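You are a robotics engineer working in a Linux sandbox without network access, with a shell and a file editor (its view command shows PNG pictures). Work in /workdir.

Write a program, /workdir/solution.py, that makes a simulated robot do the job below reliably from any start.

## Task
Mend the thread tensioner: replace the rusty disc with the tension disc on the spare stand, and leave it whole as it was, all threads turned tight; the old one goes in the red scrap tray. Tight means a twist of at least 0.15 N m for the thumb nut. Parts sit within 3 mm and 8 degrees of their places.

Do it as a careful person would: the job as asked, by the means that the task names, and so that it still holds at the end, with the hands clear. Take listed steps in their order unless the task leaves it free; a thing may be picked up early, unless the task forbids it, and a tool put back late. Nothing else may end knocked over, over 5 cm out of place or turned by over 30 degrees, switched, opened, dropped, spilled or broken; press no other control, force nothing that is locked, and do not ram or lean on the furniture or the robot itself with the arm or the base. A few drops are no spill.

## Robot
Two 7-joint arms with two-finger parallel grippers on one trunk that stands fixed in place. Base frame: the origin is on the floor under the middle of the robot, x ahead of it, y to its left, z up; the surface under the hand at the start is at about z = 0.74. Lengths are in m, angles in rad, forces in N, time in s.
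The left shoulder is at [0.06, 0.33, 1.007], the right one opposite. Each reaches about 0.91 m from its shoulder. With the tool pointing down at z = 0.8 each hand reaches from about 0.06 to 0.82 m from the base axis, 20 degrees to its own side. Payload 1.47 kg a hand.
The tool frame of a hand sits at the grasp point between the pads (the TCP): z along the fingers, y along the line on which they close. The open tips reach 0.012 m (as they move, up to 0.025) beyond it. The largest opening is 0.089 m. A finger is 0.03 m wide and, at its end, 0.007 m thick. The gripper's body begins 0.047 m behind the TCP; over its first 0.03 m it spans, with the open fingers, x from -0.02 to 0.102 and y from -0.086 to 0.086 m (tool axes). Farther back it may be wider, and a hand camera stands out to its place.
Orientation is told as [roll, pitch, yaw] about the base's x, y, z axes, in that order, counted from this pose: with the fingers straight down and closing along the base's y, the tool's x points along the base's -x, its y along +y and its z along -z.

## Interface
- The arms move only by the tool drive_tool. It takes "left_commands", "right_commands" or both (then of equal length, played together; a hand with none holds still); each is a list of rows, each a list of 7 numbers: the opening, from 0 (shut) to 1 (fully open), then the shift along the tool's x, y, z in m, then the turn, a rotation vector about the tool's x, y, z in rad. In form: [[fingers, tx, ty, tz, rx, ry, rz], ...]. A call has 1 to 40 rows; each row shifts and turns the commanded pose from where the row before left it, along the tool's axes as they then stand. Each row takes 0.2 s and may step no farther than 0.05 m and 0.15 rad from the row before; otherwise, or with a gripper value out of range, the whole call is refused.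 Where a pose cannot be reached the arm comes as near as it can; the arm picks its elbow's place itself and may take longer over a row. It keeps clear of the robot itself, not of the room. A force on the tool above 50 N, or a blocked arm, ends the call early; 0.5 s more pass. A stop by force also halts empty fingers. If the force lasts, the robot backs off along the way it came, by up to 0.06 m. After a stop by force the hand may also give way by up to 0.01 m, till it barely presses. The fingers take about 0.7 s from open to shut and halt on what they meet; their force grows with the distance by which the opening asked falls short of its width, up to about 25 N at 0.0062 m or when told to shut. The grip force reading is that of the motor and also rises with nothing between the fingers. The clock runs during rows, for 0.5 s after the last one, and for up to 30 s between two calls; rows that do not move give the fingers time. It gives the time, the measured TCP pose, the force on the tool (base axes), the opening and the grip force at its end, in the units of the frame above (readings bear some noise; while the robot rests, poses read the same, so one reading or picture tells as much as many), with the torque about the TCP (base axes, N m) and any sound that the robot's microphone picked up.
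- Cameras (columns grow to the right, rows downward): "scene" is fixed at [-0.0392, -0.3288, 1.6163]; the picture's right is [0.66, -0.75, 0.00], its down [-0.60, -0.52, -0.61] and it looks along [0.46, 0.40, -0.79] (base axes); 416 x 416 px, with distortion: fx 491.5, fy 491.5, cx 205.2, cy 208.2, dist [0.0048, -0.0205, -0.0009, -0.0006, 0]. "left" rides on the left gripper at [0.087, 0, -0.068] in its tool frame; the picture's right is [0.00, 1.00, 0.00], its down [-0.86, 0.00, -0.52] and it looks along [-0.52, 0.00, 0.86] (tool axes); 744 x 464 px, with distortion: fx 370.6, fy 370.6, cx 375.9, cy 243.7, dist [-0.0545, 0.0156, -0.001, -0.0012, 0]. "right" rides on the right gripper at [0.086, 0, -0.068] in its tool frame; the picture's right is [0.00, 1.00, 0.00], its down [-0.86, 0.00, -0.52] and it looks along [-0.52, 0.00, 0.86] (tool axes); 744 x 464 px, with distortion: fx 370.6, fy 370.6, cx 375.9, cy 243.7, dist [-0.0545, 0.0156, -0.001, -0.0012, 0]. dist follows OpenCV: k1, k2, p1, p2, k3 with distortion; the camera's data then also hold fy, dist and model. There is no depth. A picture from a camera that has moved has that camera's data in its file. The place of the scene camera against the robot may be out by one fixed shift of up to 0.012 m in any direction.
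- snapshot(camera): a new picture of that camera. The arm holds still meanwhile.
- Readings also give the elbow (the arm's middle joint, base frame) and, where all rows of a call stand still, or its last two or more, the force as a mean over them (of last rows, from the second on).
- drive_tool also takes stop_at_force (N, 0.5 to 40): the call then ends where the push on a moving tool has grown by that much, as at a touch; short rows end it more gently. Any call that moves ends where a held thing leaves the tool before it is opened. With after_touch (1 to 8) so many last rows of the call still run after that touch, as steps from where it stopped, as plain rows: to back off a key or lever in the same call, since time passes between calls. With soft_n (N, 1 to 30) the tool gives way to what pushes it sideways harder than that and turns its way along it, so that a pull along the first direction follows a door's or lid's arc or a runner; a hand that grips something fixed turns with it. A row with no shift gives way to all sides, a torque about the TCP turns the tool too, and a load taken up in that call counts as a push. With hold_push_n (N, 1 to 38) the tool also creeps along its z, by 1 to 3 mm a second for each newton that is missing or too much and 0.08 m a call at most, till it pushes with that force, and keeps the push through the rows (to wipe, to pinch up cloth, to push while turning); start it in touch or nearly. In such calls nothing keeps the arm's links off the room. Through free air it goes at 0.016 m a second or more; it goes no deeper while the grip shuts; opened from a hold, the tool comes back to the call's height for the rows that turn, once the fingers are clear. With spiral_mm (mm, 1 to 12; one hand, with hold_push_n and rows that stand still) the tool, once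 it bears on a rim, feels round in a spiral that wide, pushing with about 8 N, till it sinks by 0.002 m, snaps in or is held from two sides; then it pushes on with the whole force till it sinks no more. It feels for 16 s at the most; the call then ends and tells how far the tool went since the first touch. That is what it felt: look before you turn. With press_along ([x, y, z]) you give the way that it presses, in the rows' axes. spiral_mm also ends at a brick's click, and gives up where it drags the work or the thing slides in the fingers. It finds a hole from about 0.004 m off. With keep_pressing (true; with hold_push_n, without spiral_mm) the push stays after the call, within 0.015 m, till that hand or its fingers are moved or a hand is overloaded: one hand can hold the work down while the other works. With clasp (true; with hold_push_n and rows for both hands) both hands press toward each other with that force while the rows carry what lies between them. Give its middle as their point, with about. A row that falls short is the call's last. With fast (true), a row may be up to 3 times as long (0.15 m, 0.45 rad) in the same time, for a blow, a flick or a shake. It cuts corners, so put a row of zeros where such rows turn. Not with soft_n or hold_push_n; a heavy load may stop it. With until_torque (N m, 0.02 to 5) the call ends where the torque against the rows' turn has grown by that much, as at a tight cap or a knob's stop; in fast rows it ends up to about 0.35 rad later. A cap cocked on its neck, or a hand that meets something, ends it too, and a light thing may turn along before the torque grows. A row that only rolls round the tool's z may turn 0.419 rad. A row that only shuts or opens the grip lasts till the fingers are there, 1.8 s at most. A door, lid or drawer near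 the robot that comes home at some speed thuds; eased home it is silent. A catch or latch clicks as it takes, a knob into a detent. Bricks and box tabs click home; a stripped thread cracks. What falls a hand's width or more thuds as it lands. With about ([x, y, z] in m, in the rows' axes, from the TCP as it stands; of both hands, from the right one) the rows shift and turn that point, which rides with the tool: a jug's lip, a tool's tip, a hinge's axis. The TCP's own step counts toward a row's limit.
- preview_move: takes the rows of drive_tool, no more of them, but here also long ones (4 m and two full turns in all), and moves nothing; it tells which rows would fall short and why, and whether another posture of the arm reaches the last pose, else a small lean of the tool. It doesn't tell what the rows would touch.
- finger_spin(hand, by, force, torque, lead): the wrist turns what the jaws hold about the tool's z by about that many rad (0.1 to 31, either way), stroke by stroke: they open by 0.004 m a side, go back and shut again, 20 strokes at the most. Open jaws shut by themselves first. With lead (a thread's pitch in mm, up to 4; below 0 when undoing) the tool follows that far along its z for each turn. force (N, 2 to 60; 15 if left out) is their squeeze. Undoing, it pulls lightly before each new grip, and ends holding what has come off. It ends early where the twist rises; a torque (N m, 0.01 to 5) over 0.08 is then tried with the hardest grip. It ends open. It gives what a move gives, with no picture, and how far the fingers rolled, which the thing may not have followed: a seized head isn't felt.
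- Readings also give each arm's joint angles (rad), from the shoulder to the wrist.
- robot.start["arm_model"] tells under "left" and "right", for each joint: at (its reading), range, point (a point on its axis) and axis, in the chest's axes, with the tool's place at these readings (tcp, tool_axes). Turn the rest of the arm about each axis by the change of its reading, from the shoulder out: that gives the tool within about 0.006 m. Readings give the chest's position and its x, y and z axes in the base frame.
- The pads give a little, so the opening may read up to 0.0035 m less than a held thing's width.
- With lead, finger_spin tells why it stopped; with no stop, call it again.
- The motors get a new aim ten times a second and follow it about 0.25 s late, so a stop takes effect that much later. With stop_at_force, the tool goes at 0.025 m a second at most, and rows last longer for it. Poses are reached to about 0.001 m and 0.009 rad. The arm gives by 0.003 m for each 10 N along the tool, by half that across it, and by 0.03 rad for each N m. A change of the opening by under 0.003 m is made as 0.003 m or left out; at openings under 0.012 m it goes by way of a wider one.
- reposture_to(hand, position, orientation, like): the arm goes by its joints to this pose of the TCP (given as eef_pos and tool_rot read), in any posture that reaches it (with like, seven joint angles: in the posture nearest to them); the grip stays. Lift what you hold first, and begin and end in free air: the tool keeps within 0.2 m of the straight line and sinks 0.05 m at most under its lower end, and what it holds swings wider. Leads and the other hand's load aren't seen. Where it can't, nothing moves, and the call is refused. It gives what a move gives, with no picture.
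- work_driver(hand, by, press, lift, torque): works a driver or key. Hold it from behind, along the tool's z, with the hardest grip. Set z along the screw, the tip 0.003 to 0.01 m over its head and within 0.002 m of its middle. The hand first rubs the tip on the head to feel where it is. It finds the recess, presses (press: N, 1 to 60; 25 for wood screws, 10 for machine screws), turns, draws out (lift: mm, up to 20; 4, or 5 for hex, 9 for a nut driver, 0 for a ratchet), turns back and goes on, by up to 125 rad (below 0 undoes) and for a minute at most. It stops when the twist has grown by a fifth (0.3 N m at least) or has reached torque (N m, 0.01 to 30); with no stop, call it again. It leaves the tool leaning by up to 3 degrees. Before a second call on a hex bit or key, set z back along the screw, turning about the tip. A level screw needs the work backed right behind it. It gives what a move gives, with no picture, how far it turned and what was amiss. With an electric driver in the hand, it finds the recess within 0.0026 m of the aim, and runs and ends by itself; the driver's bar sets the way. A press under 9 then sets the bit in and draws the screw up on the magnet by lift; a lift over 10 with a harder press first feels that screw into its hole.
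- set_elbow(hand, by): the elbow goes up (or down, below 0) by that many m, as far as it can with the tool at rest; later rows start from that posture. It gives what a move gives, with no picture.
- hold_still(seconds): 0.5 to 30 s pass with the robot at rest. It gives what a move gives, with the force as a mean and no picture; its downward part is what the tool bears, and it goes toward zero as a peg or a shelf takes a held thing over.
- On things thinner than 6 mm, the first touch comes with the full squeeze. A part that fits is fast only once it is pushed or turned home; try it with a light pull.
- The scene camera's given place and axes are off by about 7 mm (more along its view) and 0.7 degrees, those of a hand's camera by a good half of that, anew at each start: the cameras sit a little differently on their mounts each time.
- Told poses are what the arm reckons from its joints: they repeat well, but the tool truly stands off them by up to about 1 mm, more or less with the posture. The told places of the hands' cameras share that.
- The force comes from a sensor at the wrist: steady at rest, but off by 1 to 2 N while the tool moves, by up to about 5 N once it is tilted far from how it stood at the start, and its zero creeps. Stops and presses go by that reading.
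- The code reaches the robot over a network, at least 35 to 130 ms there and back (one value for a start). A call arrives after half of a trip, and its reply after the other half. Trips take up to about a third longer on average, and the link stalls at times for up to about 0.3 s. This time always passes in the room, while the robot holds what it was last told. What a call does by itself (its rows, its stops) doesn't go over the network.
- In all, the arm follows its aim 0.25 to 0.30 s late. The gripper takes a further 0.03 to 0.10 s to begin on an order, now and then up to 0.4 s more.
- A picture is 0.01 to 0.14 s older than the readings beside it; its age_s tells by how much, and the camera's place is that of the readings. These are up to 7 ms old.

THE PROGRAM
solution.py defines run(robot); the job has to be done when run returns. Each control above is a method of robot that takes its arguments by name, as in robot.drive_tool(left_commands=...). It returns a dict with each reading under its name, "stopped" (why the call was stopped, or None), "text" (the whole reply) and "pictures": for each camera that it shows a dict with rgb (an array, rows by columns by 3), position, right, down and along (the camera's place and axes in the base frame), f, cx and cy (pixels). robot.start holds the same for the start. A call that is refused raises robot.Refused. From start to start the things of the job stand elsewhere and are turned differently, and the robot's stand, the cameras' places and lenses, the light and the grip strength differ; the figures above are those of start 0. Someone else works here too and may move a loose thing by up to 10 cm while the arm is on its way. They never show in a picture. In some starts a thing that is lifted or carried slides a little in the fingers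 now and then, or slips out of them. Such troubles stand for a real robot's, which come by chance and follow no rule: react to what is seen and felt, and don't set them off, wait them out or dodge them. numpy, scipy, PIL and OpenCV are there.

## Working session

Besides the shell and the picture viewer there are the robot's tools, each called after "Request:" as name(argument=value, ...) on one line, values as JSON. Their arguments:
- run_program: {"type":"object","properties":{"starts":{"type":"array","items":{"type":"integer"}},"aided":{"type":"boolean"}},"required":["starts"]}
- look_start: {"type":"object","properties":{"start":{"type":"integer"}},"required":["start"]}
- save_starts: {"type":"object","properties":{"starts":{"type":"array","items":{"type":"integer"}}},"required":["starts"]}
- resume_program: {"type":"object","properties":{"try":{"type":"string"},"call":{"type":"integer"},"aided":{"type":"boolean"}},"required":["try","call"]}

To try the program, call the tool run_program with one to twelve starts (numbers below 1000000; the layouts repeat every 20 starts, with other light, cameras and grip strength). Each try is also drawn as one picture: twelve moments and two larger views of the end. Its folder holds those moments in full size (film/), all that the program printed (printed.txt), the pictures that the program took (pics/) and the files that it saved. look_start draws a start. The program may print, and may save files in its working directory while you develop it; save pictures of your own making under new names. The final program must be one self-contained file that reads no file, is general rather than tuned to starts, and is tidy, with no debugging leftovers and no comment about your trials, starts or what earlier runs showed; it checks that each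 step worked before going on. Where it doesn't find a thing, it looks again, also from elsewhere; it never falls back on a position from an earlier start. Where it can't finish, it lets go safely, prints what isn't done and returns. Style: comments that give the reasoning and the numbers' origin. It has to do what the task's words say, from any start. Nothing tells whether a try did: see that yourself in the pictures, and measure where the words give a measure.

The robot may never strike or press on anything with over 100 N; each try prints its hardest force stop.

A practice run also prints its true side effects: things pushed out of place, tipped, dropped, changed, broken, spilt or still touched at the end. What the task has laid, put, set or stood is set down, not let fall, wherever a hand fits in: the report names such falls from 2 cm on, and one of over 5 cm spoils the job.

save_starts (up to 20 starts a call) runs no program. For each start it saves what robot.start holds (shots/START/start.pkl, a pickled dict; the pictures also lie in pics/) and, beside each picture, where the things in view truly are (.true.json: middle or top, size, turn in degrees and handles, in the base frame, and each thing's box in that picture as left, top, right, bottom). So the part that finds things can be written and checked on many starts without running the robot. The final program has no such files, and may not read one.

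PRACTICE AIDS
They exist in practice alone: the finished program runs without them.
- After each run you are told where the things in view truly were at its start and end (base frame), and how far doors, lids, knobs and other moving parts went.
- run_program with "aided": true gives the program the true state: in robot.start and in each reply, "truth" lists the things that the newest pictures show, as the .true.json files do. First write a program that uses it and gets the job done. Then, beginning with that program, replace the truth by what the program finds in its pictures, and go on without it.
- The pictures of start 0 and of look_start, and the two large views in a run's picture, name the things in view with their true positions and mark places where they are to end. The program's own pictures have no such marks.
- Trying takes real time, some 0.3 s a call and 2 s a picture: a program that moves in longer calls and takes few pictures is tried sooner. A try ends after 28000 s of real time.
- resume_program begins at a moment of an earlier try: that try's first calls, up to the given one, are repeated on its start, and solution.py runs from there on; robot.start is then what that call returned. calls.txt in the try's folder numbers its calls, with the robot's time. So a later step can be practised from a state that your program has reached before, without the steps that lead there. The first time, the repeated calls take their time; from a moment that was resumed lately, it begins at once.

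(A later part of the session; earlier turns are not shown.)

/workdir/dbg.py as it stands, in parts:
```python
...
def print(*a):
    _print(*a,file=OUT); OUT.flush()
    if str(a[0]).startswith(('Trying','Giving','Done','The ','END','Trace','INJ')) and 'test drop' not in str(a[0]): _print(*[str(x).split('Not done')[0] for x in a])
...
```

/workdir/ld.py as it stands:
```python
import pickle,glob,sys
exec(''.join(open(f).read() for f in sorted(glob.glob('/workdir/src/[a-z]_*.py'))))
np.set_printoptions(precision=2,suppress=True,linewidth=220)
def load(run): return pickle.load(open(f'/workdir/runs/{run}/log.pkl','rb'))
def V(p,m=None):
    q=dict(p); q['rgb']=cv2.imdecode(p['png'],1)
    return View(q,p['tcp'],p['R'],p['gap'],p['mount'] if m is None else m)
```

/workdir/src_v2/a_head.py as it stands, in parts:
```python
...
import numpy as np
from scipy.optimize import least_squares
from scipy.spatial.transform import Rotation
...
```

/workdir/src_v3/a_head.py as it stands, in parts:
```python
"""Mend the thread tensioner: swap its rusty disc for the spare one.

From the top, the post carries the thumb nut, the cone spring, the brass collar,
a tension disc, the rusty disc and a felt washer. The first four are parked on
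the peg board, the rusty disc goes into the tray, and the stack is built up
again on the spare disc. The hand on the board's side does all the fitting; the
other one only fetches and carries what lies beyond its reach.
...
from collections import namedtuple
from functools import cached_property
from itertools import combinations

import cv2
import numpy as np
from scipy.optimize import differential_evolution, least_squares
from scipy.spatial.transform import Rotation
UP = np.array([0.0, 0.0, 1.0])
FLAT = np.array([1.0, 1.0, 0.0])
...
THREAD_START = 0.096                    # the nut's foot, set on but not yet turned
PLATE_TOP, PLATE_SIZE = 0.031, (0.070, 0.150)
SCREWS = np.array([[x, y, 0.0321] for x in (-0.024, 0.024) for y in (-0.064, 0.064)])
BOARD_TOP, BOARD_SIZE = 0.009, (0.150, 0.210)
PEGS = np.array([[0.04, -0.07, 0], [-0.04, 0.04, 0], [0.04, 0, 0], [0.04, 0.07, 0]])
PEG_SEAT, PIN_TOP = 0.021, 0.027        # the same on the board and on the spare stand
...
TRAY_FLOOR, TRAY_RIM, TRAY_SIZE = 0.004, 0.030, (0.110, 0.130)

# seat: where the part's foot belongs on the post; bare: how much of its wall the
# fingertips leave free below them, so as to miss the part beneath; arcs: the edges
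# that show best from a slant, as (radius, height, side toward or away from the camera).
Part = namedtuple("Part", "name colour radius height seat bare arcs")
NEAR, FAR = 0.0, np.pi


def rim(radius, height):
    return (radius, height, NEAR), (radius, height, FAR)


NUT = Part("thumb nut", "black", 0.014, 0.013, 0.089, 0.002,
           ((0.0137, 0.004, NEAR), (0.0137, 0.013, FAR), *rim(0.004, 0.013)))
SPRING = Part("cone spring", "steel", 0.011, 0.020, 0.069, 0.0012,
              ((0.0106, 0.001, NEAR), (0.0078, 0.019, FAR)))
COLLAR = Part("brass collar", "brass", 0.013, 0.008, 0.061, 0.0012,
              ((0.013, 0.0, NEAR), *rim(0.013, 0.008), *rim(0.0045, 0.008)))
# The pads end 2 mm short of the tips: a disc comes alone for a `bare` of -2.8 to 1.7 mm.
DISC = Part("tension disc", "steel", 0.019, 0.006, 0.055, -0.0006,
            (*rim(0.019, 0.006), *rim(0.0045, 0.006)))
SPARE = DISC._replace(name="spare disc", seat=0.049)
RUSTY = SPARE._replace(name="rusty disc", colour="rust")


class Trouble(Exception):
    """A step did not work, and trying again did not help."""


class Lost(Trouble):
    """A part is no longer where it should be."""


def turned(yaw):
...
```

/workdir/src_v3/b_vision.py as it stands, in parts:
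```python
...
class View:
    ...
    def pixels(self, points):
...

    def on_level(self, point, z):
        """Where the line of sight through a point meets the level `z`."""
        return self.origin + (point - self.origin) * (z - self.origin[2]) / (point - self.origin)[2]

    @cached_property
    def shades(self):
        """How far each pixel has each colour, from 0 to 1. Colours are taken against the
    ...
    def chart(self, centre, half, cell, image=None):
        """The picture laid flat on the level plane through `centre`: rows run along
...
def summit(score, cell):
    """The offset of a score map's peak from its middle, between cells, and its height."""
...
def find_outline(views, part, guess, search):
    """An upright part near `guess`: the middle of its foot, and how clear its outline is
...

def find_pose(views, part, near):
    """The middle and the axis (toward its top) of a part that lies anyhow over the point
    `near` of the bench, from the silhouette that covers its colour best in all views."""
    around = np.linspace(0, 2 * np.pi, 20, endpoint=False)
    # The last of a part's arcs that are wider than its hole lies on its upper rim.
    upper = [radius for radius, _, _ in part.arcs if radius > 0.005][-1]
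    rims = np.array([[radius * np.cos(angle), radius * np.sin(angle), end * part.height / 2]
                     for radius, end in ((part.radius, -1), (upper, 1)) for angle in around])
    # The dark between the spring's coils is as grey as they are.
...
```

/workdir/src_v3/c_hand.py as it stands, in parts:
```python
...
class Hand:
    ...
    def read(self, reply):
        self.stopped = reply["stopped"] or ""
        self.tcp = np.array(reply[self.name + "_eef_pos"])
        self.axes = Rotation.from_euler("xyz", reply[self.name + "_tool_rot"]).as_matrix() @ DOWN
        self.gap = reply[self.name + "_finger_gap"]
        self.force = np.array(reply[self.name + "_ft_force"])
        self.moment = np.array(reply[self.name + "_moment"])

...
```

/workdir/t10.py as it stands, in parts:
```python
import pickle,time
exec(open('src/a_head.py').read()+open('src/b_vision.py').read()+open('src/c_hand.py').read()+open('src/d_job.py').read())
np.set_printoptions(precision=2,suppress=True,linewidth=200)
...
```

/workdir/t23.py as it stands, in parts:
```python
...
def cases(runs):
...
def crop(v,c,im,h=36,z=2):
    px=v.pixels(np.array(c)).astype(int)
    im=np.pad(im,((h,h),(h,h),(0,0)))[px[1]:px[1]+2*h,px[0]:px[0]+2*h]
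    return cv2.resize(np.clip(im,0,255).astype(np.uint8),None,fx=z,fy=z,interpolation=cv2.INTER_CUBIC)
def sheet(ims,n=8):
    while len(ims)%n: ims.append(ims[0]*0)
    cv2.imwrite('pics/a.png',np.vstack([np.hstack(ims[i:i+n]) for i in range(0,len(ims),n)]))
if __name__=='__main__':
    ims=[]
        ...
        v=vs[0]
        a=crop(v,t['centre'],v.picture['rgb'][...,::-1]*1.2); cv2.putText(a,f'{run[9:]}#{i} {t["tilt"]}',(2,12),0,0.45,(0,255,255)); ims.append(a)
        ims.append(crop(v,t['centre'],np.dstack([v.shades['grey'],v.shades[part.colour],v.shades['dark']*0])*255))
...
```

View /workdir/pics/a.png

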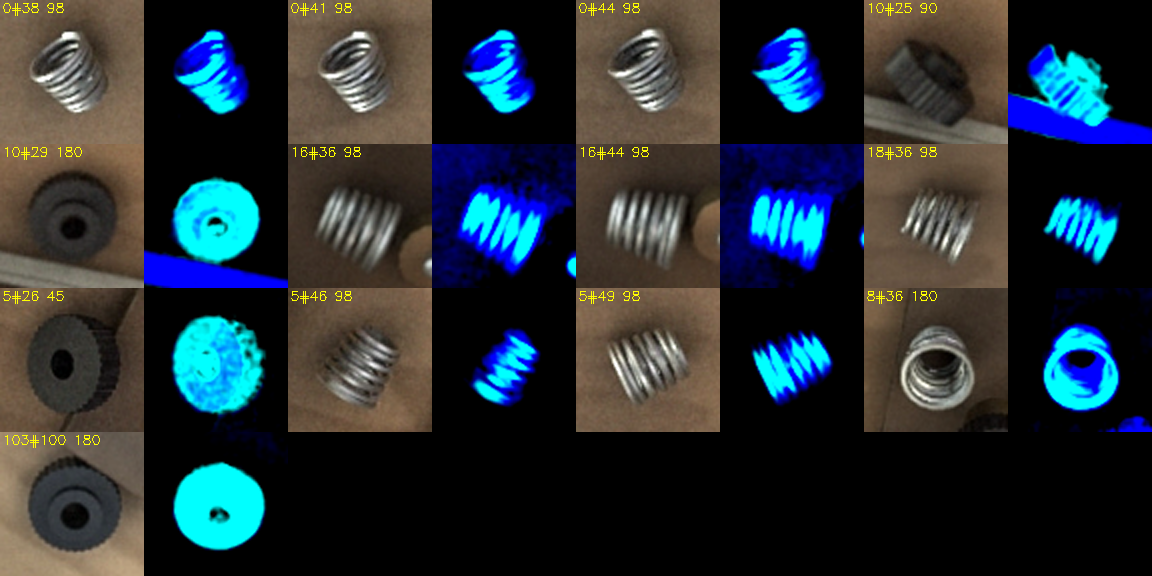

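```bash
cd /workdir && cat > t24.py <<'E'
from t23 import *
import time
RINGS={'thumb nut':((0.0137,0.013,1),(0.0137,0.004,-1),(0.008,0,-1),(0.004,0.013,1),(0.004,0,-1)),
 'cone spring':((0.0106,0.001,-1),(0.0078,0.019,1),*((0.0106-0.0028*k/6,0.001+0.003*k,0) for k in range(1,6))),
 'brass collar':((0.013,0,-1),(0.013,0.008,1),(0.0045,0,-1),(0.0045,0.008,1))}
for n in ('tension disc','spare disc','rusty disc'): RINGS[n]=((0.019,0,-1),(0.019,0.006,1),(0.0045,0,-1),(0.0045,0.006,1))
def model(part,view,middle,frame):
    an=np.linspace(0,2*np.pi,32,endpoint=False)
    out=np.c_[np.cos(an),np.sin(an),0*an]@frame.T; eye=view.origin-middle; eye/=np.linalg.norm(eye); axis=frame[:,2]
    pts=[];tan=[]
    for r,h,face in RINGS[part.name]:
        vis=(face*axis@eye>0)|((out@eye>0)&(r>0.007)&(r>0.009 or part is SPRING))
        pts.append(middle+axis*(h-part.height/2)+r*out[vis]); tan.append(np.cross(axis,out[vis]))
    return np.vstack(pts),np.vstack(tan)
def attitudes(part):
    lie=np.radians(98) if part is SPRING else np.pi/2
    rest=0.0095 if part is SPRING else part.radius
    yield 0,0,part.height/2
    if part in (NUT,SPRING): yield np.pi,0,part.height/2
    for yaw in np.radians(np.arange(0,360,10)): yield lie,yaw,rest
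def find_attitude(views,part,floor,search=0.022,cell=0.0005):
    n=round(search/cell); m=n+round(0.025/cell); res=[]; cache={}
    bins=np.arange(16)*np.pi/16
    for tilt,yaw,h in attitudes(part):
        frame=Rotation.from_euler('yz',[tilt,yaw]).as_matrix(); middle=floor+h*UP; sc=[]
        for k,view in enumerate(views):
            if (k,h) not in cache:
                x,y=np.gradient(cv2.GaussianBlur(np.sqrt(view.chart(middle,m*cell,cell)),(0,0),0.8),axis=(0,1))
                ac=np.array([np.linalg.norm(np.cos(b)*y-np.sin(b)*x,axis=2) for b in bins]); al=np.roll(ac,8,0)
                cache[k,h]=(ac-al)/(ac+al+0.25)
            R=cache[k,h]
            p,t=model(part,view,middle,frame)
            def lev(q): return view.origin+(q-view.origin)*((middle[2]-view.origin[2])/(q-view.origin)[:,2:])
            a=lev(p); d=lev(p+0.0001*t)-a
            b=np.round(np.arctan2(d[:,1],d[:,0])/np.pi*16).astype(int)%16
            ij=np.round((a-middle)[:,:2]/cell).astype(int)+m-n
            sc.append(sum(R[bb,i:i+2*n+1,j:j+2*n+1] for bb,(i,j) in zip(b,ij))/len(b))
        s,c=summit(np.mean(sc,0),cell)
        res.append((c,middle+s,frame,tilt,yaw))
    return res
def draw(v,part,c,frame,tc):
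    im=np.clip(v.picture['rgb'][...,::-1]*1.2,0,255).astype(np.uint8); im=crop(v,tc,im); px=v.pixels(np.array(tc)).astype(int)
    for q in (v.pixels(model(part,v,c,frame)[0])-px+36)*2+0.5: cv2.circle(im,(int(q[0]),int(q[1])),0,(0,0,255),-1)
    q=(v.pixels(np.array([c,c+0.015*frame[:,2]]))-px+36)*2+0.5; cv2.arrowedLine(im,tuple(int(x) for x in q[0]),tuple(int(x) for x in q[1]),(0,255,0),1)
    return im
if __name__=='__main__':
    ims=[]
    for run,i,part,t,vs in cases(sys.argv[1:]):
        t0=time.time(); near=vs[-1].tcp*FLAT+0.7404*UP
        res=[r for lv in (0,TRAY_FLOOR,BOARD_TOP,PEG_SEAT,PLATE_TOP) for r in find_attitude(vs[:2],part,near+lv*UP)]
        b=max(res,key=lambda r:r[0])
        def best(f): return max([r[0] for r in res if f(r)] or [0])
        print(run[4:],i,part.name,t['tilt'],'-> %.0f %.0f  %.2f'%(np.degrees(b[3]),np.degrees(b[4]),b[0]),(b[1]-t['centre'])*1000,'up %.2f inv %.2f lie %.2f opp %.2f'%(best(lambda r:r[3]==0),best(lambda r:r[3]>3),best(lambda r:1<r[3]<2),best(lambda r:1<r[3]<2 and np.cos(r[4]-b[4])<0.5)),'%.1fs'%(time.time()-t0))
        if t['tilt']>5 or b[3]>0:
            for v in vs[:2]:
                a=draw(v,part,b[1],b[2],t['centre']); cv2.putText(a,f'{run[9:]}#{i} {t["tilt"]}',(2,12),0,0.45,(0,255,255)); ims.append(a)
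    sheet(ims)
E
python3 t24.py 017_start0 017_start10 017_start16 017_start18 017_start5 017_start8 018_start103 018_start104 018_start105
```

```text
start0 26 thumb nut 0 -> 0 0  0.64 [-0.36 -0.4   0.9 ] up 0.64 inv 0.39 lie 0.23 opp 0.23 0.6s
start0 38 cone spring 98 -> 98 20  0.34 [ 0.06 -0.11  0.9 ] up 0.17 inv 0.23 lie 0.34 opp 0.27 0.6s
start0 41 cone spring 98 -> 98 20  0.34 [-1.19 -0.72  0.9 ] up 0.20 inv 0.25 lie 0.34 opp 0.27 0.6s
start0 44 cone spring 98 -> 98 30  0.32 [-0.38  0.21  0.9 ] up 0.16 inv 0.21 lie 0.32 opp 0.28 0.6s
start10 25 thumb nut 90 -> 90 350  0.31 [ 11.58 -14.04   9.4 ] up 0.21 inv 0.16 lie 0.31 opp 0.31 0.6s
start10 29 thumb nut 180 -> 180 0  0.51 [-0.19  0.13  0.9 ] up 0.49 inv 0.51 lie 0.28 opp 0.25 0.6s
start16 25 thumb nut 0 -> 0 0  0.63 [ 1.51 -0.04  0.9 ] up 0.63 inv 0.41 lie 0.22 opp 0.20 0.5s
start16 36 cone spring 98 -> 98 280  0.28 [ 2.47 -1.13 12.9 ] up 0.21 inv 0.26 lie 0.28 opp 0.25 0.7s
start16 44 cone spring 98 -> 180 0  0.35 [-8.51 19.8   1.4 ] up 0.27 inv 0.35 lie 0.30 opp 0.30 0.6s
start18 25 thumb nut 0 -> 0 0  0.63 [0.9  0.36 0.9 ] up 0.63 inv 0.38 lie 0.19 opp 0.19 0.6s
start18 36 cone spring 98 -> 98 240  0.33 [1.3  0.14 0.9 ] up 0.16 inv 0.20 lie 0.33 opp 0.25 0.6s
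start5 26 thumb nut 45 -> 0 0  0.40 [ 0.66 -3.87 -1.1 ] up 0.40 inv 0.26 lie 0.26 opp 0.26 0.6s
start5 30 thumb nut 0 -> 0 0  0.62 [ 0.59 -0.22  0.9 ] up 0.62 inv 0.35 lie 0.20 opp 0.20 0.6s
start5 34 thumb nut 0 -> 0 0  0.63 [0.47 0.39 0.9 ] up 0.63 inv 0.36 lie 0.20 opp 0.19 0.6s
start5 46 cone spring 98 -> 98 170  0.25 [-2.05 -1.8   4.9 ] up 0.16 inv 0.21 lie 0.25 opp 0.20 0.6s
start5 49 cone spring 98 -> 98 110  0.31 [0.67 0.59 0.9 ] up 0.22 inv 0.23 lie 0.31 opp 0.24 0.6s
start8 25 thumb nut 0 -> 0 0  0.62 [0.42 0.68 0.9 ] up 0.62 inv 0.34 lie 0.29 opp 0.29 0.6s
start8 36 cone spring 180 -> 180 0  0.53 [-0.23 -0.08  0.4 ] up 0.41 inv 0.53 lie 0.20 opp 0.20 0.6s
start103 41 tension disc 0 -> 0 0  0.76 [0.19 0.81 0.4 ] up 0.76 inv 0.00 lie 0.22 opp 0.22 0.5s
start103 57 tension disc 0 -> 0 0  0.77 [-0.14  0.62  0.4 ] up 0.77 inv 0.00 lie 0.21 opp 0.21 0.5s
start103 88 cone spring 0 -> 0 0  0.47 [0.01 0.18 0.4 ] up 0.47 inv 0.38 lie 0.16 opp 0.16 0.6s
start103 100 thumb nut 180 -> 180 0  0.57 [0.05 0.38 0.9 ] up 0.55 inv 0.57 lie 0.25 opp 0.24 0.6s
start104 31 cone spring 0 -> 0 0  0.45 [ 0.28 -0.12  0.4 ] up 0.45 inv 0.36 lie 0.16 opp 0.16 0.6s
start105 28 cone spring 0 -> 0 0  0.45 [ 0.29 -0.04  0.4 ] up 0.45 inv 0.37 lie 0.15 opp 0.15 0.7s
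start105 70 cone spring 0 -> 0 0  0.42 [ 0.01 -0.7   4.4 ] up 0.42 inv 0.34 lie 0.19 opp 0.19 0.6s
start105 73 cone spring 0 -> 0 0  0.44 [-0.5  -0.21  0.4 ] up 0.44 inv 0.35 lie 0.16 opp 0.15 0.7s
```

View /workdir/pics/a.png

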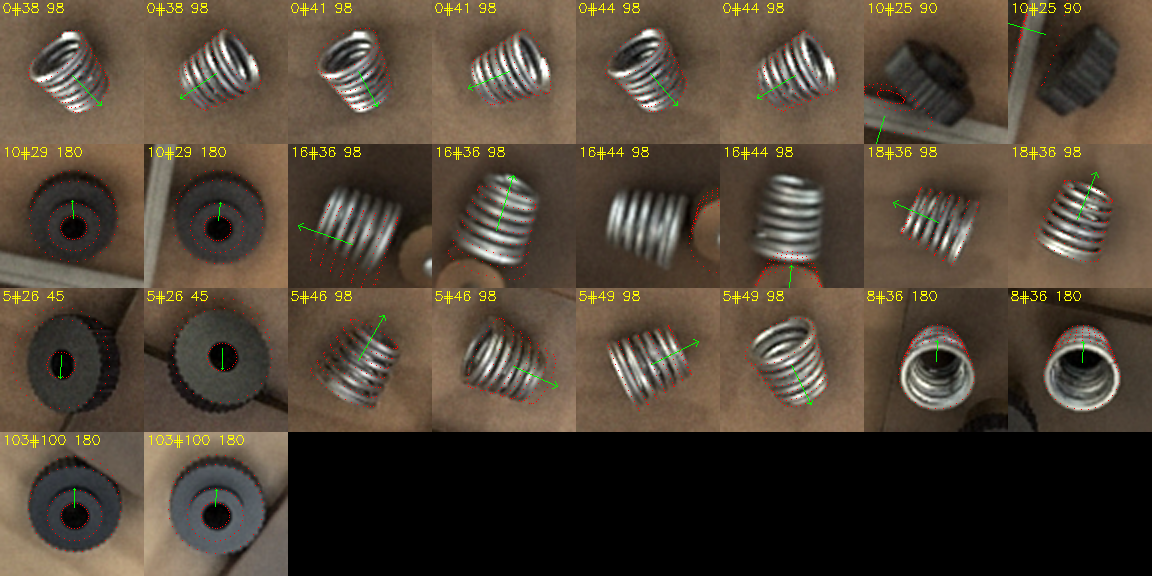

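```bash
cd /workdir && python3 - <<'E'
import re
a=open('src/a_head.py').read()
a=a.replace("from scipy.optimize import differential_evolution, least_squares","from scipy.optimize import least_squares")
a=a.replace("from itertools import combinations\n","from itertools import combinations, product\n")
a=a.replace("PLATE_TOP, PLATE_SIZE = 0.031, (0.070, 0.150)\n","PLATE_TOP, PLATE_SIZE = 0.031, (0.070, 0.150)\nBASE_SIZE = (0.090, 0.170)              # the wooden block under the plate\n")
i=a.index("# seat: where"); j=a.index("SPARE = DISC._replace")
a=a[:i]+'''# seat: where the part's foot belongs on the post; bare: how much of its wall the
# fingertips leave free below them, so as to miss the part beneath; arcs: the edges
# that show best while it stands upright, as (radius, height, side toward or away from
# the camera); rings: all its round edges, as (radius, height, face that they bound).
Part = namedtuple("Part", "name colour radius height seat bare arcs rings")
NEAR, FAR = 0.0, np.pi
TOP, FOOT, COIL = 1, -1, 0


def rim(radius, height):
    return (radius, height, NEAR), (radius, height, FAR)


def wall(radius, low, high):
    return (radius, low, FOOT), (radius, high, TOP)


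NUT = Part("thumb nut", "black", 0.014, 0.013, 0.089, 0.002,
           ((0.0137, 0.004, NEAR), (0.0137, 0.013, FAR), *rim(0.004, 0.013)),
           (*wall(0.0137, 0.004, 0.013), *wall(0.004, 0, 0.013), (0.008, 0, FOOT)))
SPRING = Part("cone spring", "steel", 0.011, 0.020, 0.069, 0.0012,
              ((0.0106, 0.001, NEAR), (0.0078, 0.019, FAR)),
              tuple(zip(np.linspace(0.0106, 0.0078, 7), np.linspace(0.001, 0.019, 7),
                        (FOOT, *[COIL] * 5, TOP))))
COLLAR = Part("brass collar", "brass", 0.013, 0.008, 0.061, 0.0012,
              ((0.013, 0.0, NEAR), *rim(0.013, 0.008), *rim(0.0045, 0.008)),
              (*wall(0.013, 0, 0.008), *wall(0.0045, 0, 0.008)))
# The pads end 2 mm short of the tips: a disc comes alone for a `bare` of -2.8 to 1.7 mm.
DISC = Part("tension disc", "steel", 0.019, 0.006, 0.055, -0.0006,
            (*rim(0.019, 0.006), *rim(0.0045, 0.006)),
            (*wall(0.019, 0, 0.006), *wall(0.0045, 0, 0.006)))
'''+a[j:]
open('src/a_head.py','w').write(a)

b=open('src/b_vision.py').read()
b=b[:b.index("def find_pose(")]
b=b.replace('''    def on_level(self, point, z):
        """Where the line of sight through a point meets the level `z`."""
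        return self.origin + (point - self.origin) * (z - self.origin[2]) / (point - self.origin)[2]
''','''    def on_level(self, points, z):
        """Where the lines of sight through points meet the level `z`."""
        sight = points - self.origin
        return self.origin + sight * (z - self.origin[2]) / sight[..., 2:]
''')
b+='''def visible_edges(part, frame, eye):
    """Points on the part's rings that show from the direction `eye`, counted from its
    middle, and the way each ring runs there. The frame's z is the part's axis."""
    angles = np.linspace(0, 2 * np.pi, 32, endpoint=False)
    outward, axis = np.c_[np.cos(angles), np.sin(angles)] @ frame.T[:2], frame[:, 2]
    points, ways = [], []
    for radius, height, face in part.rings:
        # A ring shows all round on a face turned to the eye, else only on the outer wall.
        shows = (face * axis @ eye > 0) | (outward @ eye > 0) & (radius > 0.65 * part.radius)
        points.append((height - part.height / 2) * axis + radius * outward[shows])
        ways.append(np.cross(axis, outward[shows]))
    return np.vstack(points), np.vstack(ways)


def attitudes(part):
    """The ways a part may come to rest, as (frame, height of its middle): upright, leaning,
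    on its side (a cone's axis then dips a little) and, unless that is all one, upside down."""
    tilts = (0, 35, 95, 145, 180) if part in (NUT, SPRING) else (0, 35, 90)
    for tilt in np.radians(tilts):
        rest = max(radius * np.sin(tilt) + (part.height / 2 - height) * np.cos(tilt)
                   for radius, height, _ in part.rings)
        for yaw in np.radians(np.arange(0, 360, 10)) if np.sin(tilt) > 0.1 else [0]:
            yield Rotation.from_euler("yz", [tilt, yaw]).as_matrix(), rest


def find_attitude(views, part, floor):
    """How a loose part lies within 22 mm of a point of a level floor, as (score, the point
    under its middle, its middle's height, its axis). Edges count as in find_outline."""
    cell, size, margin = 0.0005, 89, 50
    ways = np.arange(16) * np.pi / 16
    @cache
    def charts(view, rest):
        middle, half = floor + rest * UP, (size // 2 + margin) * cell
        chart = cv2.GaussianBlur(np.sqrt(view.chart(middle, half, cell)), (0, 0), 0.8)
        x, y = np.gradient(chart, axis=(0, 1))
        across = np.array([np.linalg.norm(np.cos(way) * y - np.sin(way) * x, axis=2) for way in ways])
        along = np.roll(across, len(ways) // 2, axis=0)
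        colour = cv2.GaussianBlur(view.chart(middle, half, cell, view.shades[part.colour]), (0, 0), 10)
        return (across - along) / (across + along + 0.25), colour[margin:-margin, margin:-margin]
    found = []
    for frame, rest in attitudes(part):
        middle, score = floor + rest * UP, 0
        for view in views:
            edges, colour = charts(view, rest)
            points, runs = visible_edges(part, frame, view.origin - middle)
            at, ahead = (view.on_level(middle + points + step * runs, middle[2]) for step in (0, 1e-4))
            which = np.round(np.arctan2(*(ahead - at).T[1::-1]) / ways[1]).astype(int) % len(ways)
            cells = np.round((at - middle)[:, :2] / cell).astype(int) + margin
            fit = sum(edges[k, i:i + size, j:j + size] for k, (i, j) in zip(which, cells))
            # Chance agreement grows with the root of the count, of about 100 points. The
            # colour keeps pegs and straight edges from passing for the part.
            score += fit / np.sqrt(100 * len(cells)) + 0.3 * colour
        shift, best = summit(score / len(views), cell)
        found.append((best, floor + shift, rest, frame[:, 2]))
    return max(found, key=lambda attitude: attitude[0])

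'''
open('src/b_vision.py','w').write(b)
a=open('src/a_head.py').read().replace("from functools import cached_property","from functools import cache, cached_property"); open('src/a_head.py','w').write(a)
E
python3 --version; cat > t25.py <<'E'
from t23 import *
import time
def draw(v,part,c,axis,tc):
    frame=Rotation.from_euler('yz',[np.arccos(np.clip(axis[2],-1,1)),np.arctan2(axis[1],axis[0])]).as_matrix()
    im=np.clip(v.picture['rgb'][...,::-1]*1.2,0,255).astype(np.uint8); im=crop(v,tc,im); px=v.pixels(np.array(tc)).astype(int)
    for q in (v.pixels(c+visible_edges(part,frame,v.origin-c)[0])-px+36)*2+0.5: cv2.circle(im,(int(q[0]),int(q[1])),0,(0,0,255),-1)
    q=(v.pixels(np.array([c,c+0.015*frame[:,2]]))-px+36)*2+0.5; cv2.arrowedLine(im,tuple(int(x) for x in q[0]),tuple(int(x) for x in q[1]),(0,255,0),1)
    return im
ims=[]
for run,i,part,t,vs in cases(sys.argv[1:]):
    t0=time.time(); near=vs[-1].tcp*FLAT+0.7404*UP
    b=max((find_attitude(vs[:2],part,near+lv*UP) for lv in (0,BOARD_TOP,PEG_SEAT,PLATE_TOP)),key=lambda r:r[0])
    none=find_attitude(vs[:2],part,near+[-0.05,0.03,0])[0]
    c=b[1]+b[2]*UP
    print(run[4:],i,part.name,t['tilt'],'-> %.0f  %.2f (%.2f)'%(np.degrees(np.arccos(np.clip(b[3][2],-1,1))),b[0],none),(c-t['centre'])*1000,'%.1fs'%(time.time()-t0))
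    if t['tilt']>5 or b[3][2]<0.99:
        for v in vs[:2]:
            a=draw(v,part,c,b[3],t['centre']); cv2.putText(a,f'{run[9:]}#{i} {t["tilt"]}',(2,12),0,0.45,(0,255,255)); ims.append(a)
sheet(ims)
E
python3 t25.py 017_start0 017_start10 017_start16 017_start18 017_start5 017_start8 018_start103 018_start104 018_start105
```

```text
Python 3.13.15
start0 26 thumb nut 0 -> 0  0.80 (0.11) [-0.36 -0.41  0.9 ] 1.6s
start0 38 cone spring 98 -> 95  0.52 (0.16) [ 0.43 -0.14  1.18] 1.6s
start0 41 cone spring 98 -> 95  0.51 (0.07) [-0.89 -0.74  1.18] 1.7s
start0 44 cone spring 98 -> 95  0.51 (0.07) [-1.03 -0.52  1.18] 1.7s
start10 25 thumb nut 90 -> 95  0.43 (0.35) [ 21.31 -11.89  31.61] 1.6s
start10 29 thumb nut 180 -> 180  0.76 (0.35) [-0.18  0.12  0.9 ] 1.7s
start16 25 thumb nut 0 -> 0  0.72 (0.22) [ 1.53 -0.03  0.9 ] 1.7s
start16 36 cone spring 98 -> 95  0.49 (0.18) [0.75 3.73 1.18] 1.7s
start16 44 cone spring 98 -> 95  0.52 (0.19) [0.51 2.9  1.18] 1.7s
start18 25 thumb nut 0 -> 0  0.78 (0.11) [0.89 0.36 0.9 ] 1.7s
start18 36 cone spring 98 -> 95  0.53 (0.08) [ 1.27 -0.35  1.18] 1.8s
start5 26 thumb nut 45 -> 35  0.64 (0.20) [ 0.15  0.1  -1.69] 1.7s
start5 30 thumb nut 0 -> 0  0.76 (0.22) [ 0.6  -0.22  0.9 ] 1.7s
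start5 34 thumb nut 0 -> 0  0.77 (0.21) [0.47 0.39 0.9 ] 1.7s
start5 46 cone spring 98 -> 95  0.40 (0.18) [-0.02 -0.02  1.18] 1.8s
start5 49 cone spring 98 -> 95  0.53 (0.08) [1.15 0.62 1.18] 1.8s
start8 25 thumb nut 0 -> 0  0.79 (0.20) [0.43 0.69 0.9 ] 1.8s
start8 36 cone spring 180 -> 180  0.69 (0.05) [-0.1  -0.11 -0.6 ] 1.7s
start103 41 tension disc 0 -> 0  0.89 (0.27) [0.19 0.8  0.4 ] 0.9s
start103 57 tension disc 0 -> 0  0.90 (0.23) [-0.14  0.61  0.4 ] 0.9s
start103 88 cone spring 0 -> 0  0.64 (0.08) [-0.39  0.57 -0.6 ] 1.6s
start103 100 thumb nut 180 -> 180  0.83 (0.24) [0.05 0.41 0.9 ] 1.6s
start104 31 cone spring 0 -> 0  0.62 (0.07) [ 0.88  0.06 -0.6 ] 1.6s
start105 28 cone spring 0 -> 0  0.62 (0.07) [ 0.81 -0.13 -0.6 ] 1.7s
start105 70 cone spring 0 -> 145  0.58 (0.23) [ 2.51 -0.09  2.25] 1.7s
start105 73 cone spring 0 -> 0  0.62 (0.08) [-0.41  0.14 -0.6 ] 1.6s
```

View /workdir/pics/a.png

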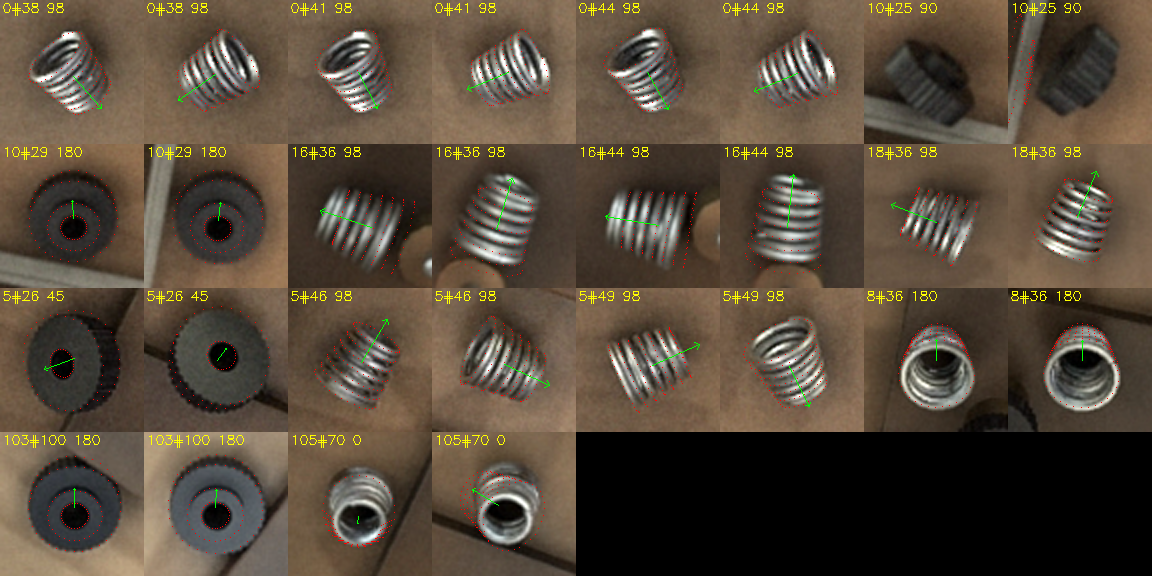

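```bash
cd /workdir && grep -n -B3 -A12 "slipped out" runs/018_start105/dbg.txt | cut -c1-240 | sed -n 1,75p
```

```text
112-    check_grasp cone spring  (array([-1.4,  0. , 26.4]), 0.0192)
113-put_on_post cone spring  t=587
114-      HEARD ['heard: thud'] 588.7
115:  !! put_on_post cone spring  Lost it slipped out of the fingers
116:Trying again: it slipped out of the fingers.
117-retrieve cone spring  t=589
118-  find_stray cone spring  ('#68', array([429.3, 287. , 769.6]), [0.437, 0.291, 0.75])
119-  size_up cone spring  (array([429.3, 287. , 740.6]), array([436.7, 289.1, 744.6]), np.float64(0.61), {'name': 'cone spring', 'centre': [0.437, 0.291, 0.75], 'size': [0.022, 0.022, 0.02], 'yaw': -134.0, 'tilt': 0, 'foot_top_z': [0.74, 0
120-  roomiest_twist cone spring  3.1999999999999993
121-      lower True [ 0.4 -0.2  2.7] [-0.7  0.5 -0.1]
122-        #71 check_grasp outline [ 3.3 -0.1] 0.42 ('true-seen', array([-3. , -0.6,  4.4]), 'tilt', 0)
123-      !! check_grasp cone spring  Lost the cone spring has slid in the fingers
124-    !! take cone spring  Lost the cone spring has slid in the fingers
125-  !! retrieve cone spring  Lost the cone spring has slid in the fingers
126-Trying again: the cone spring has slid in the fingers.
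127-retrieve cone spring  t=624
128-  lay_aside cone spring  t=625
```

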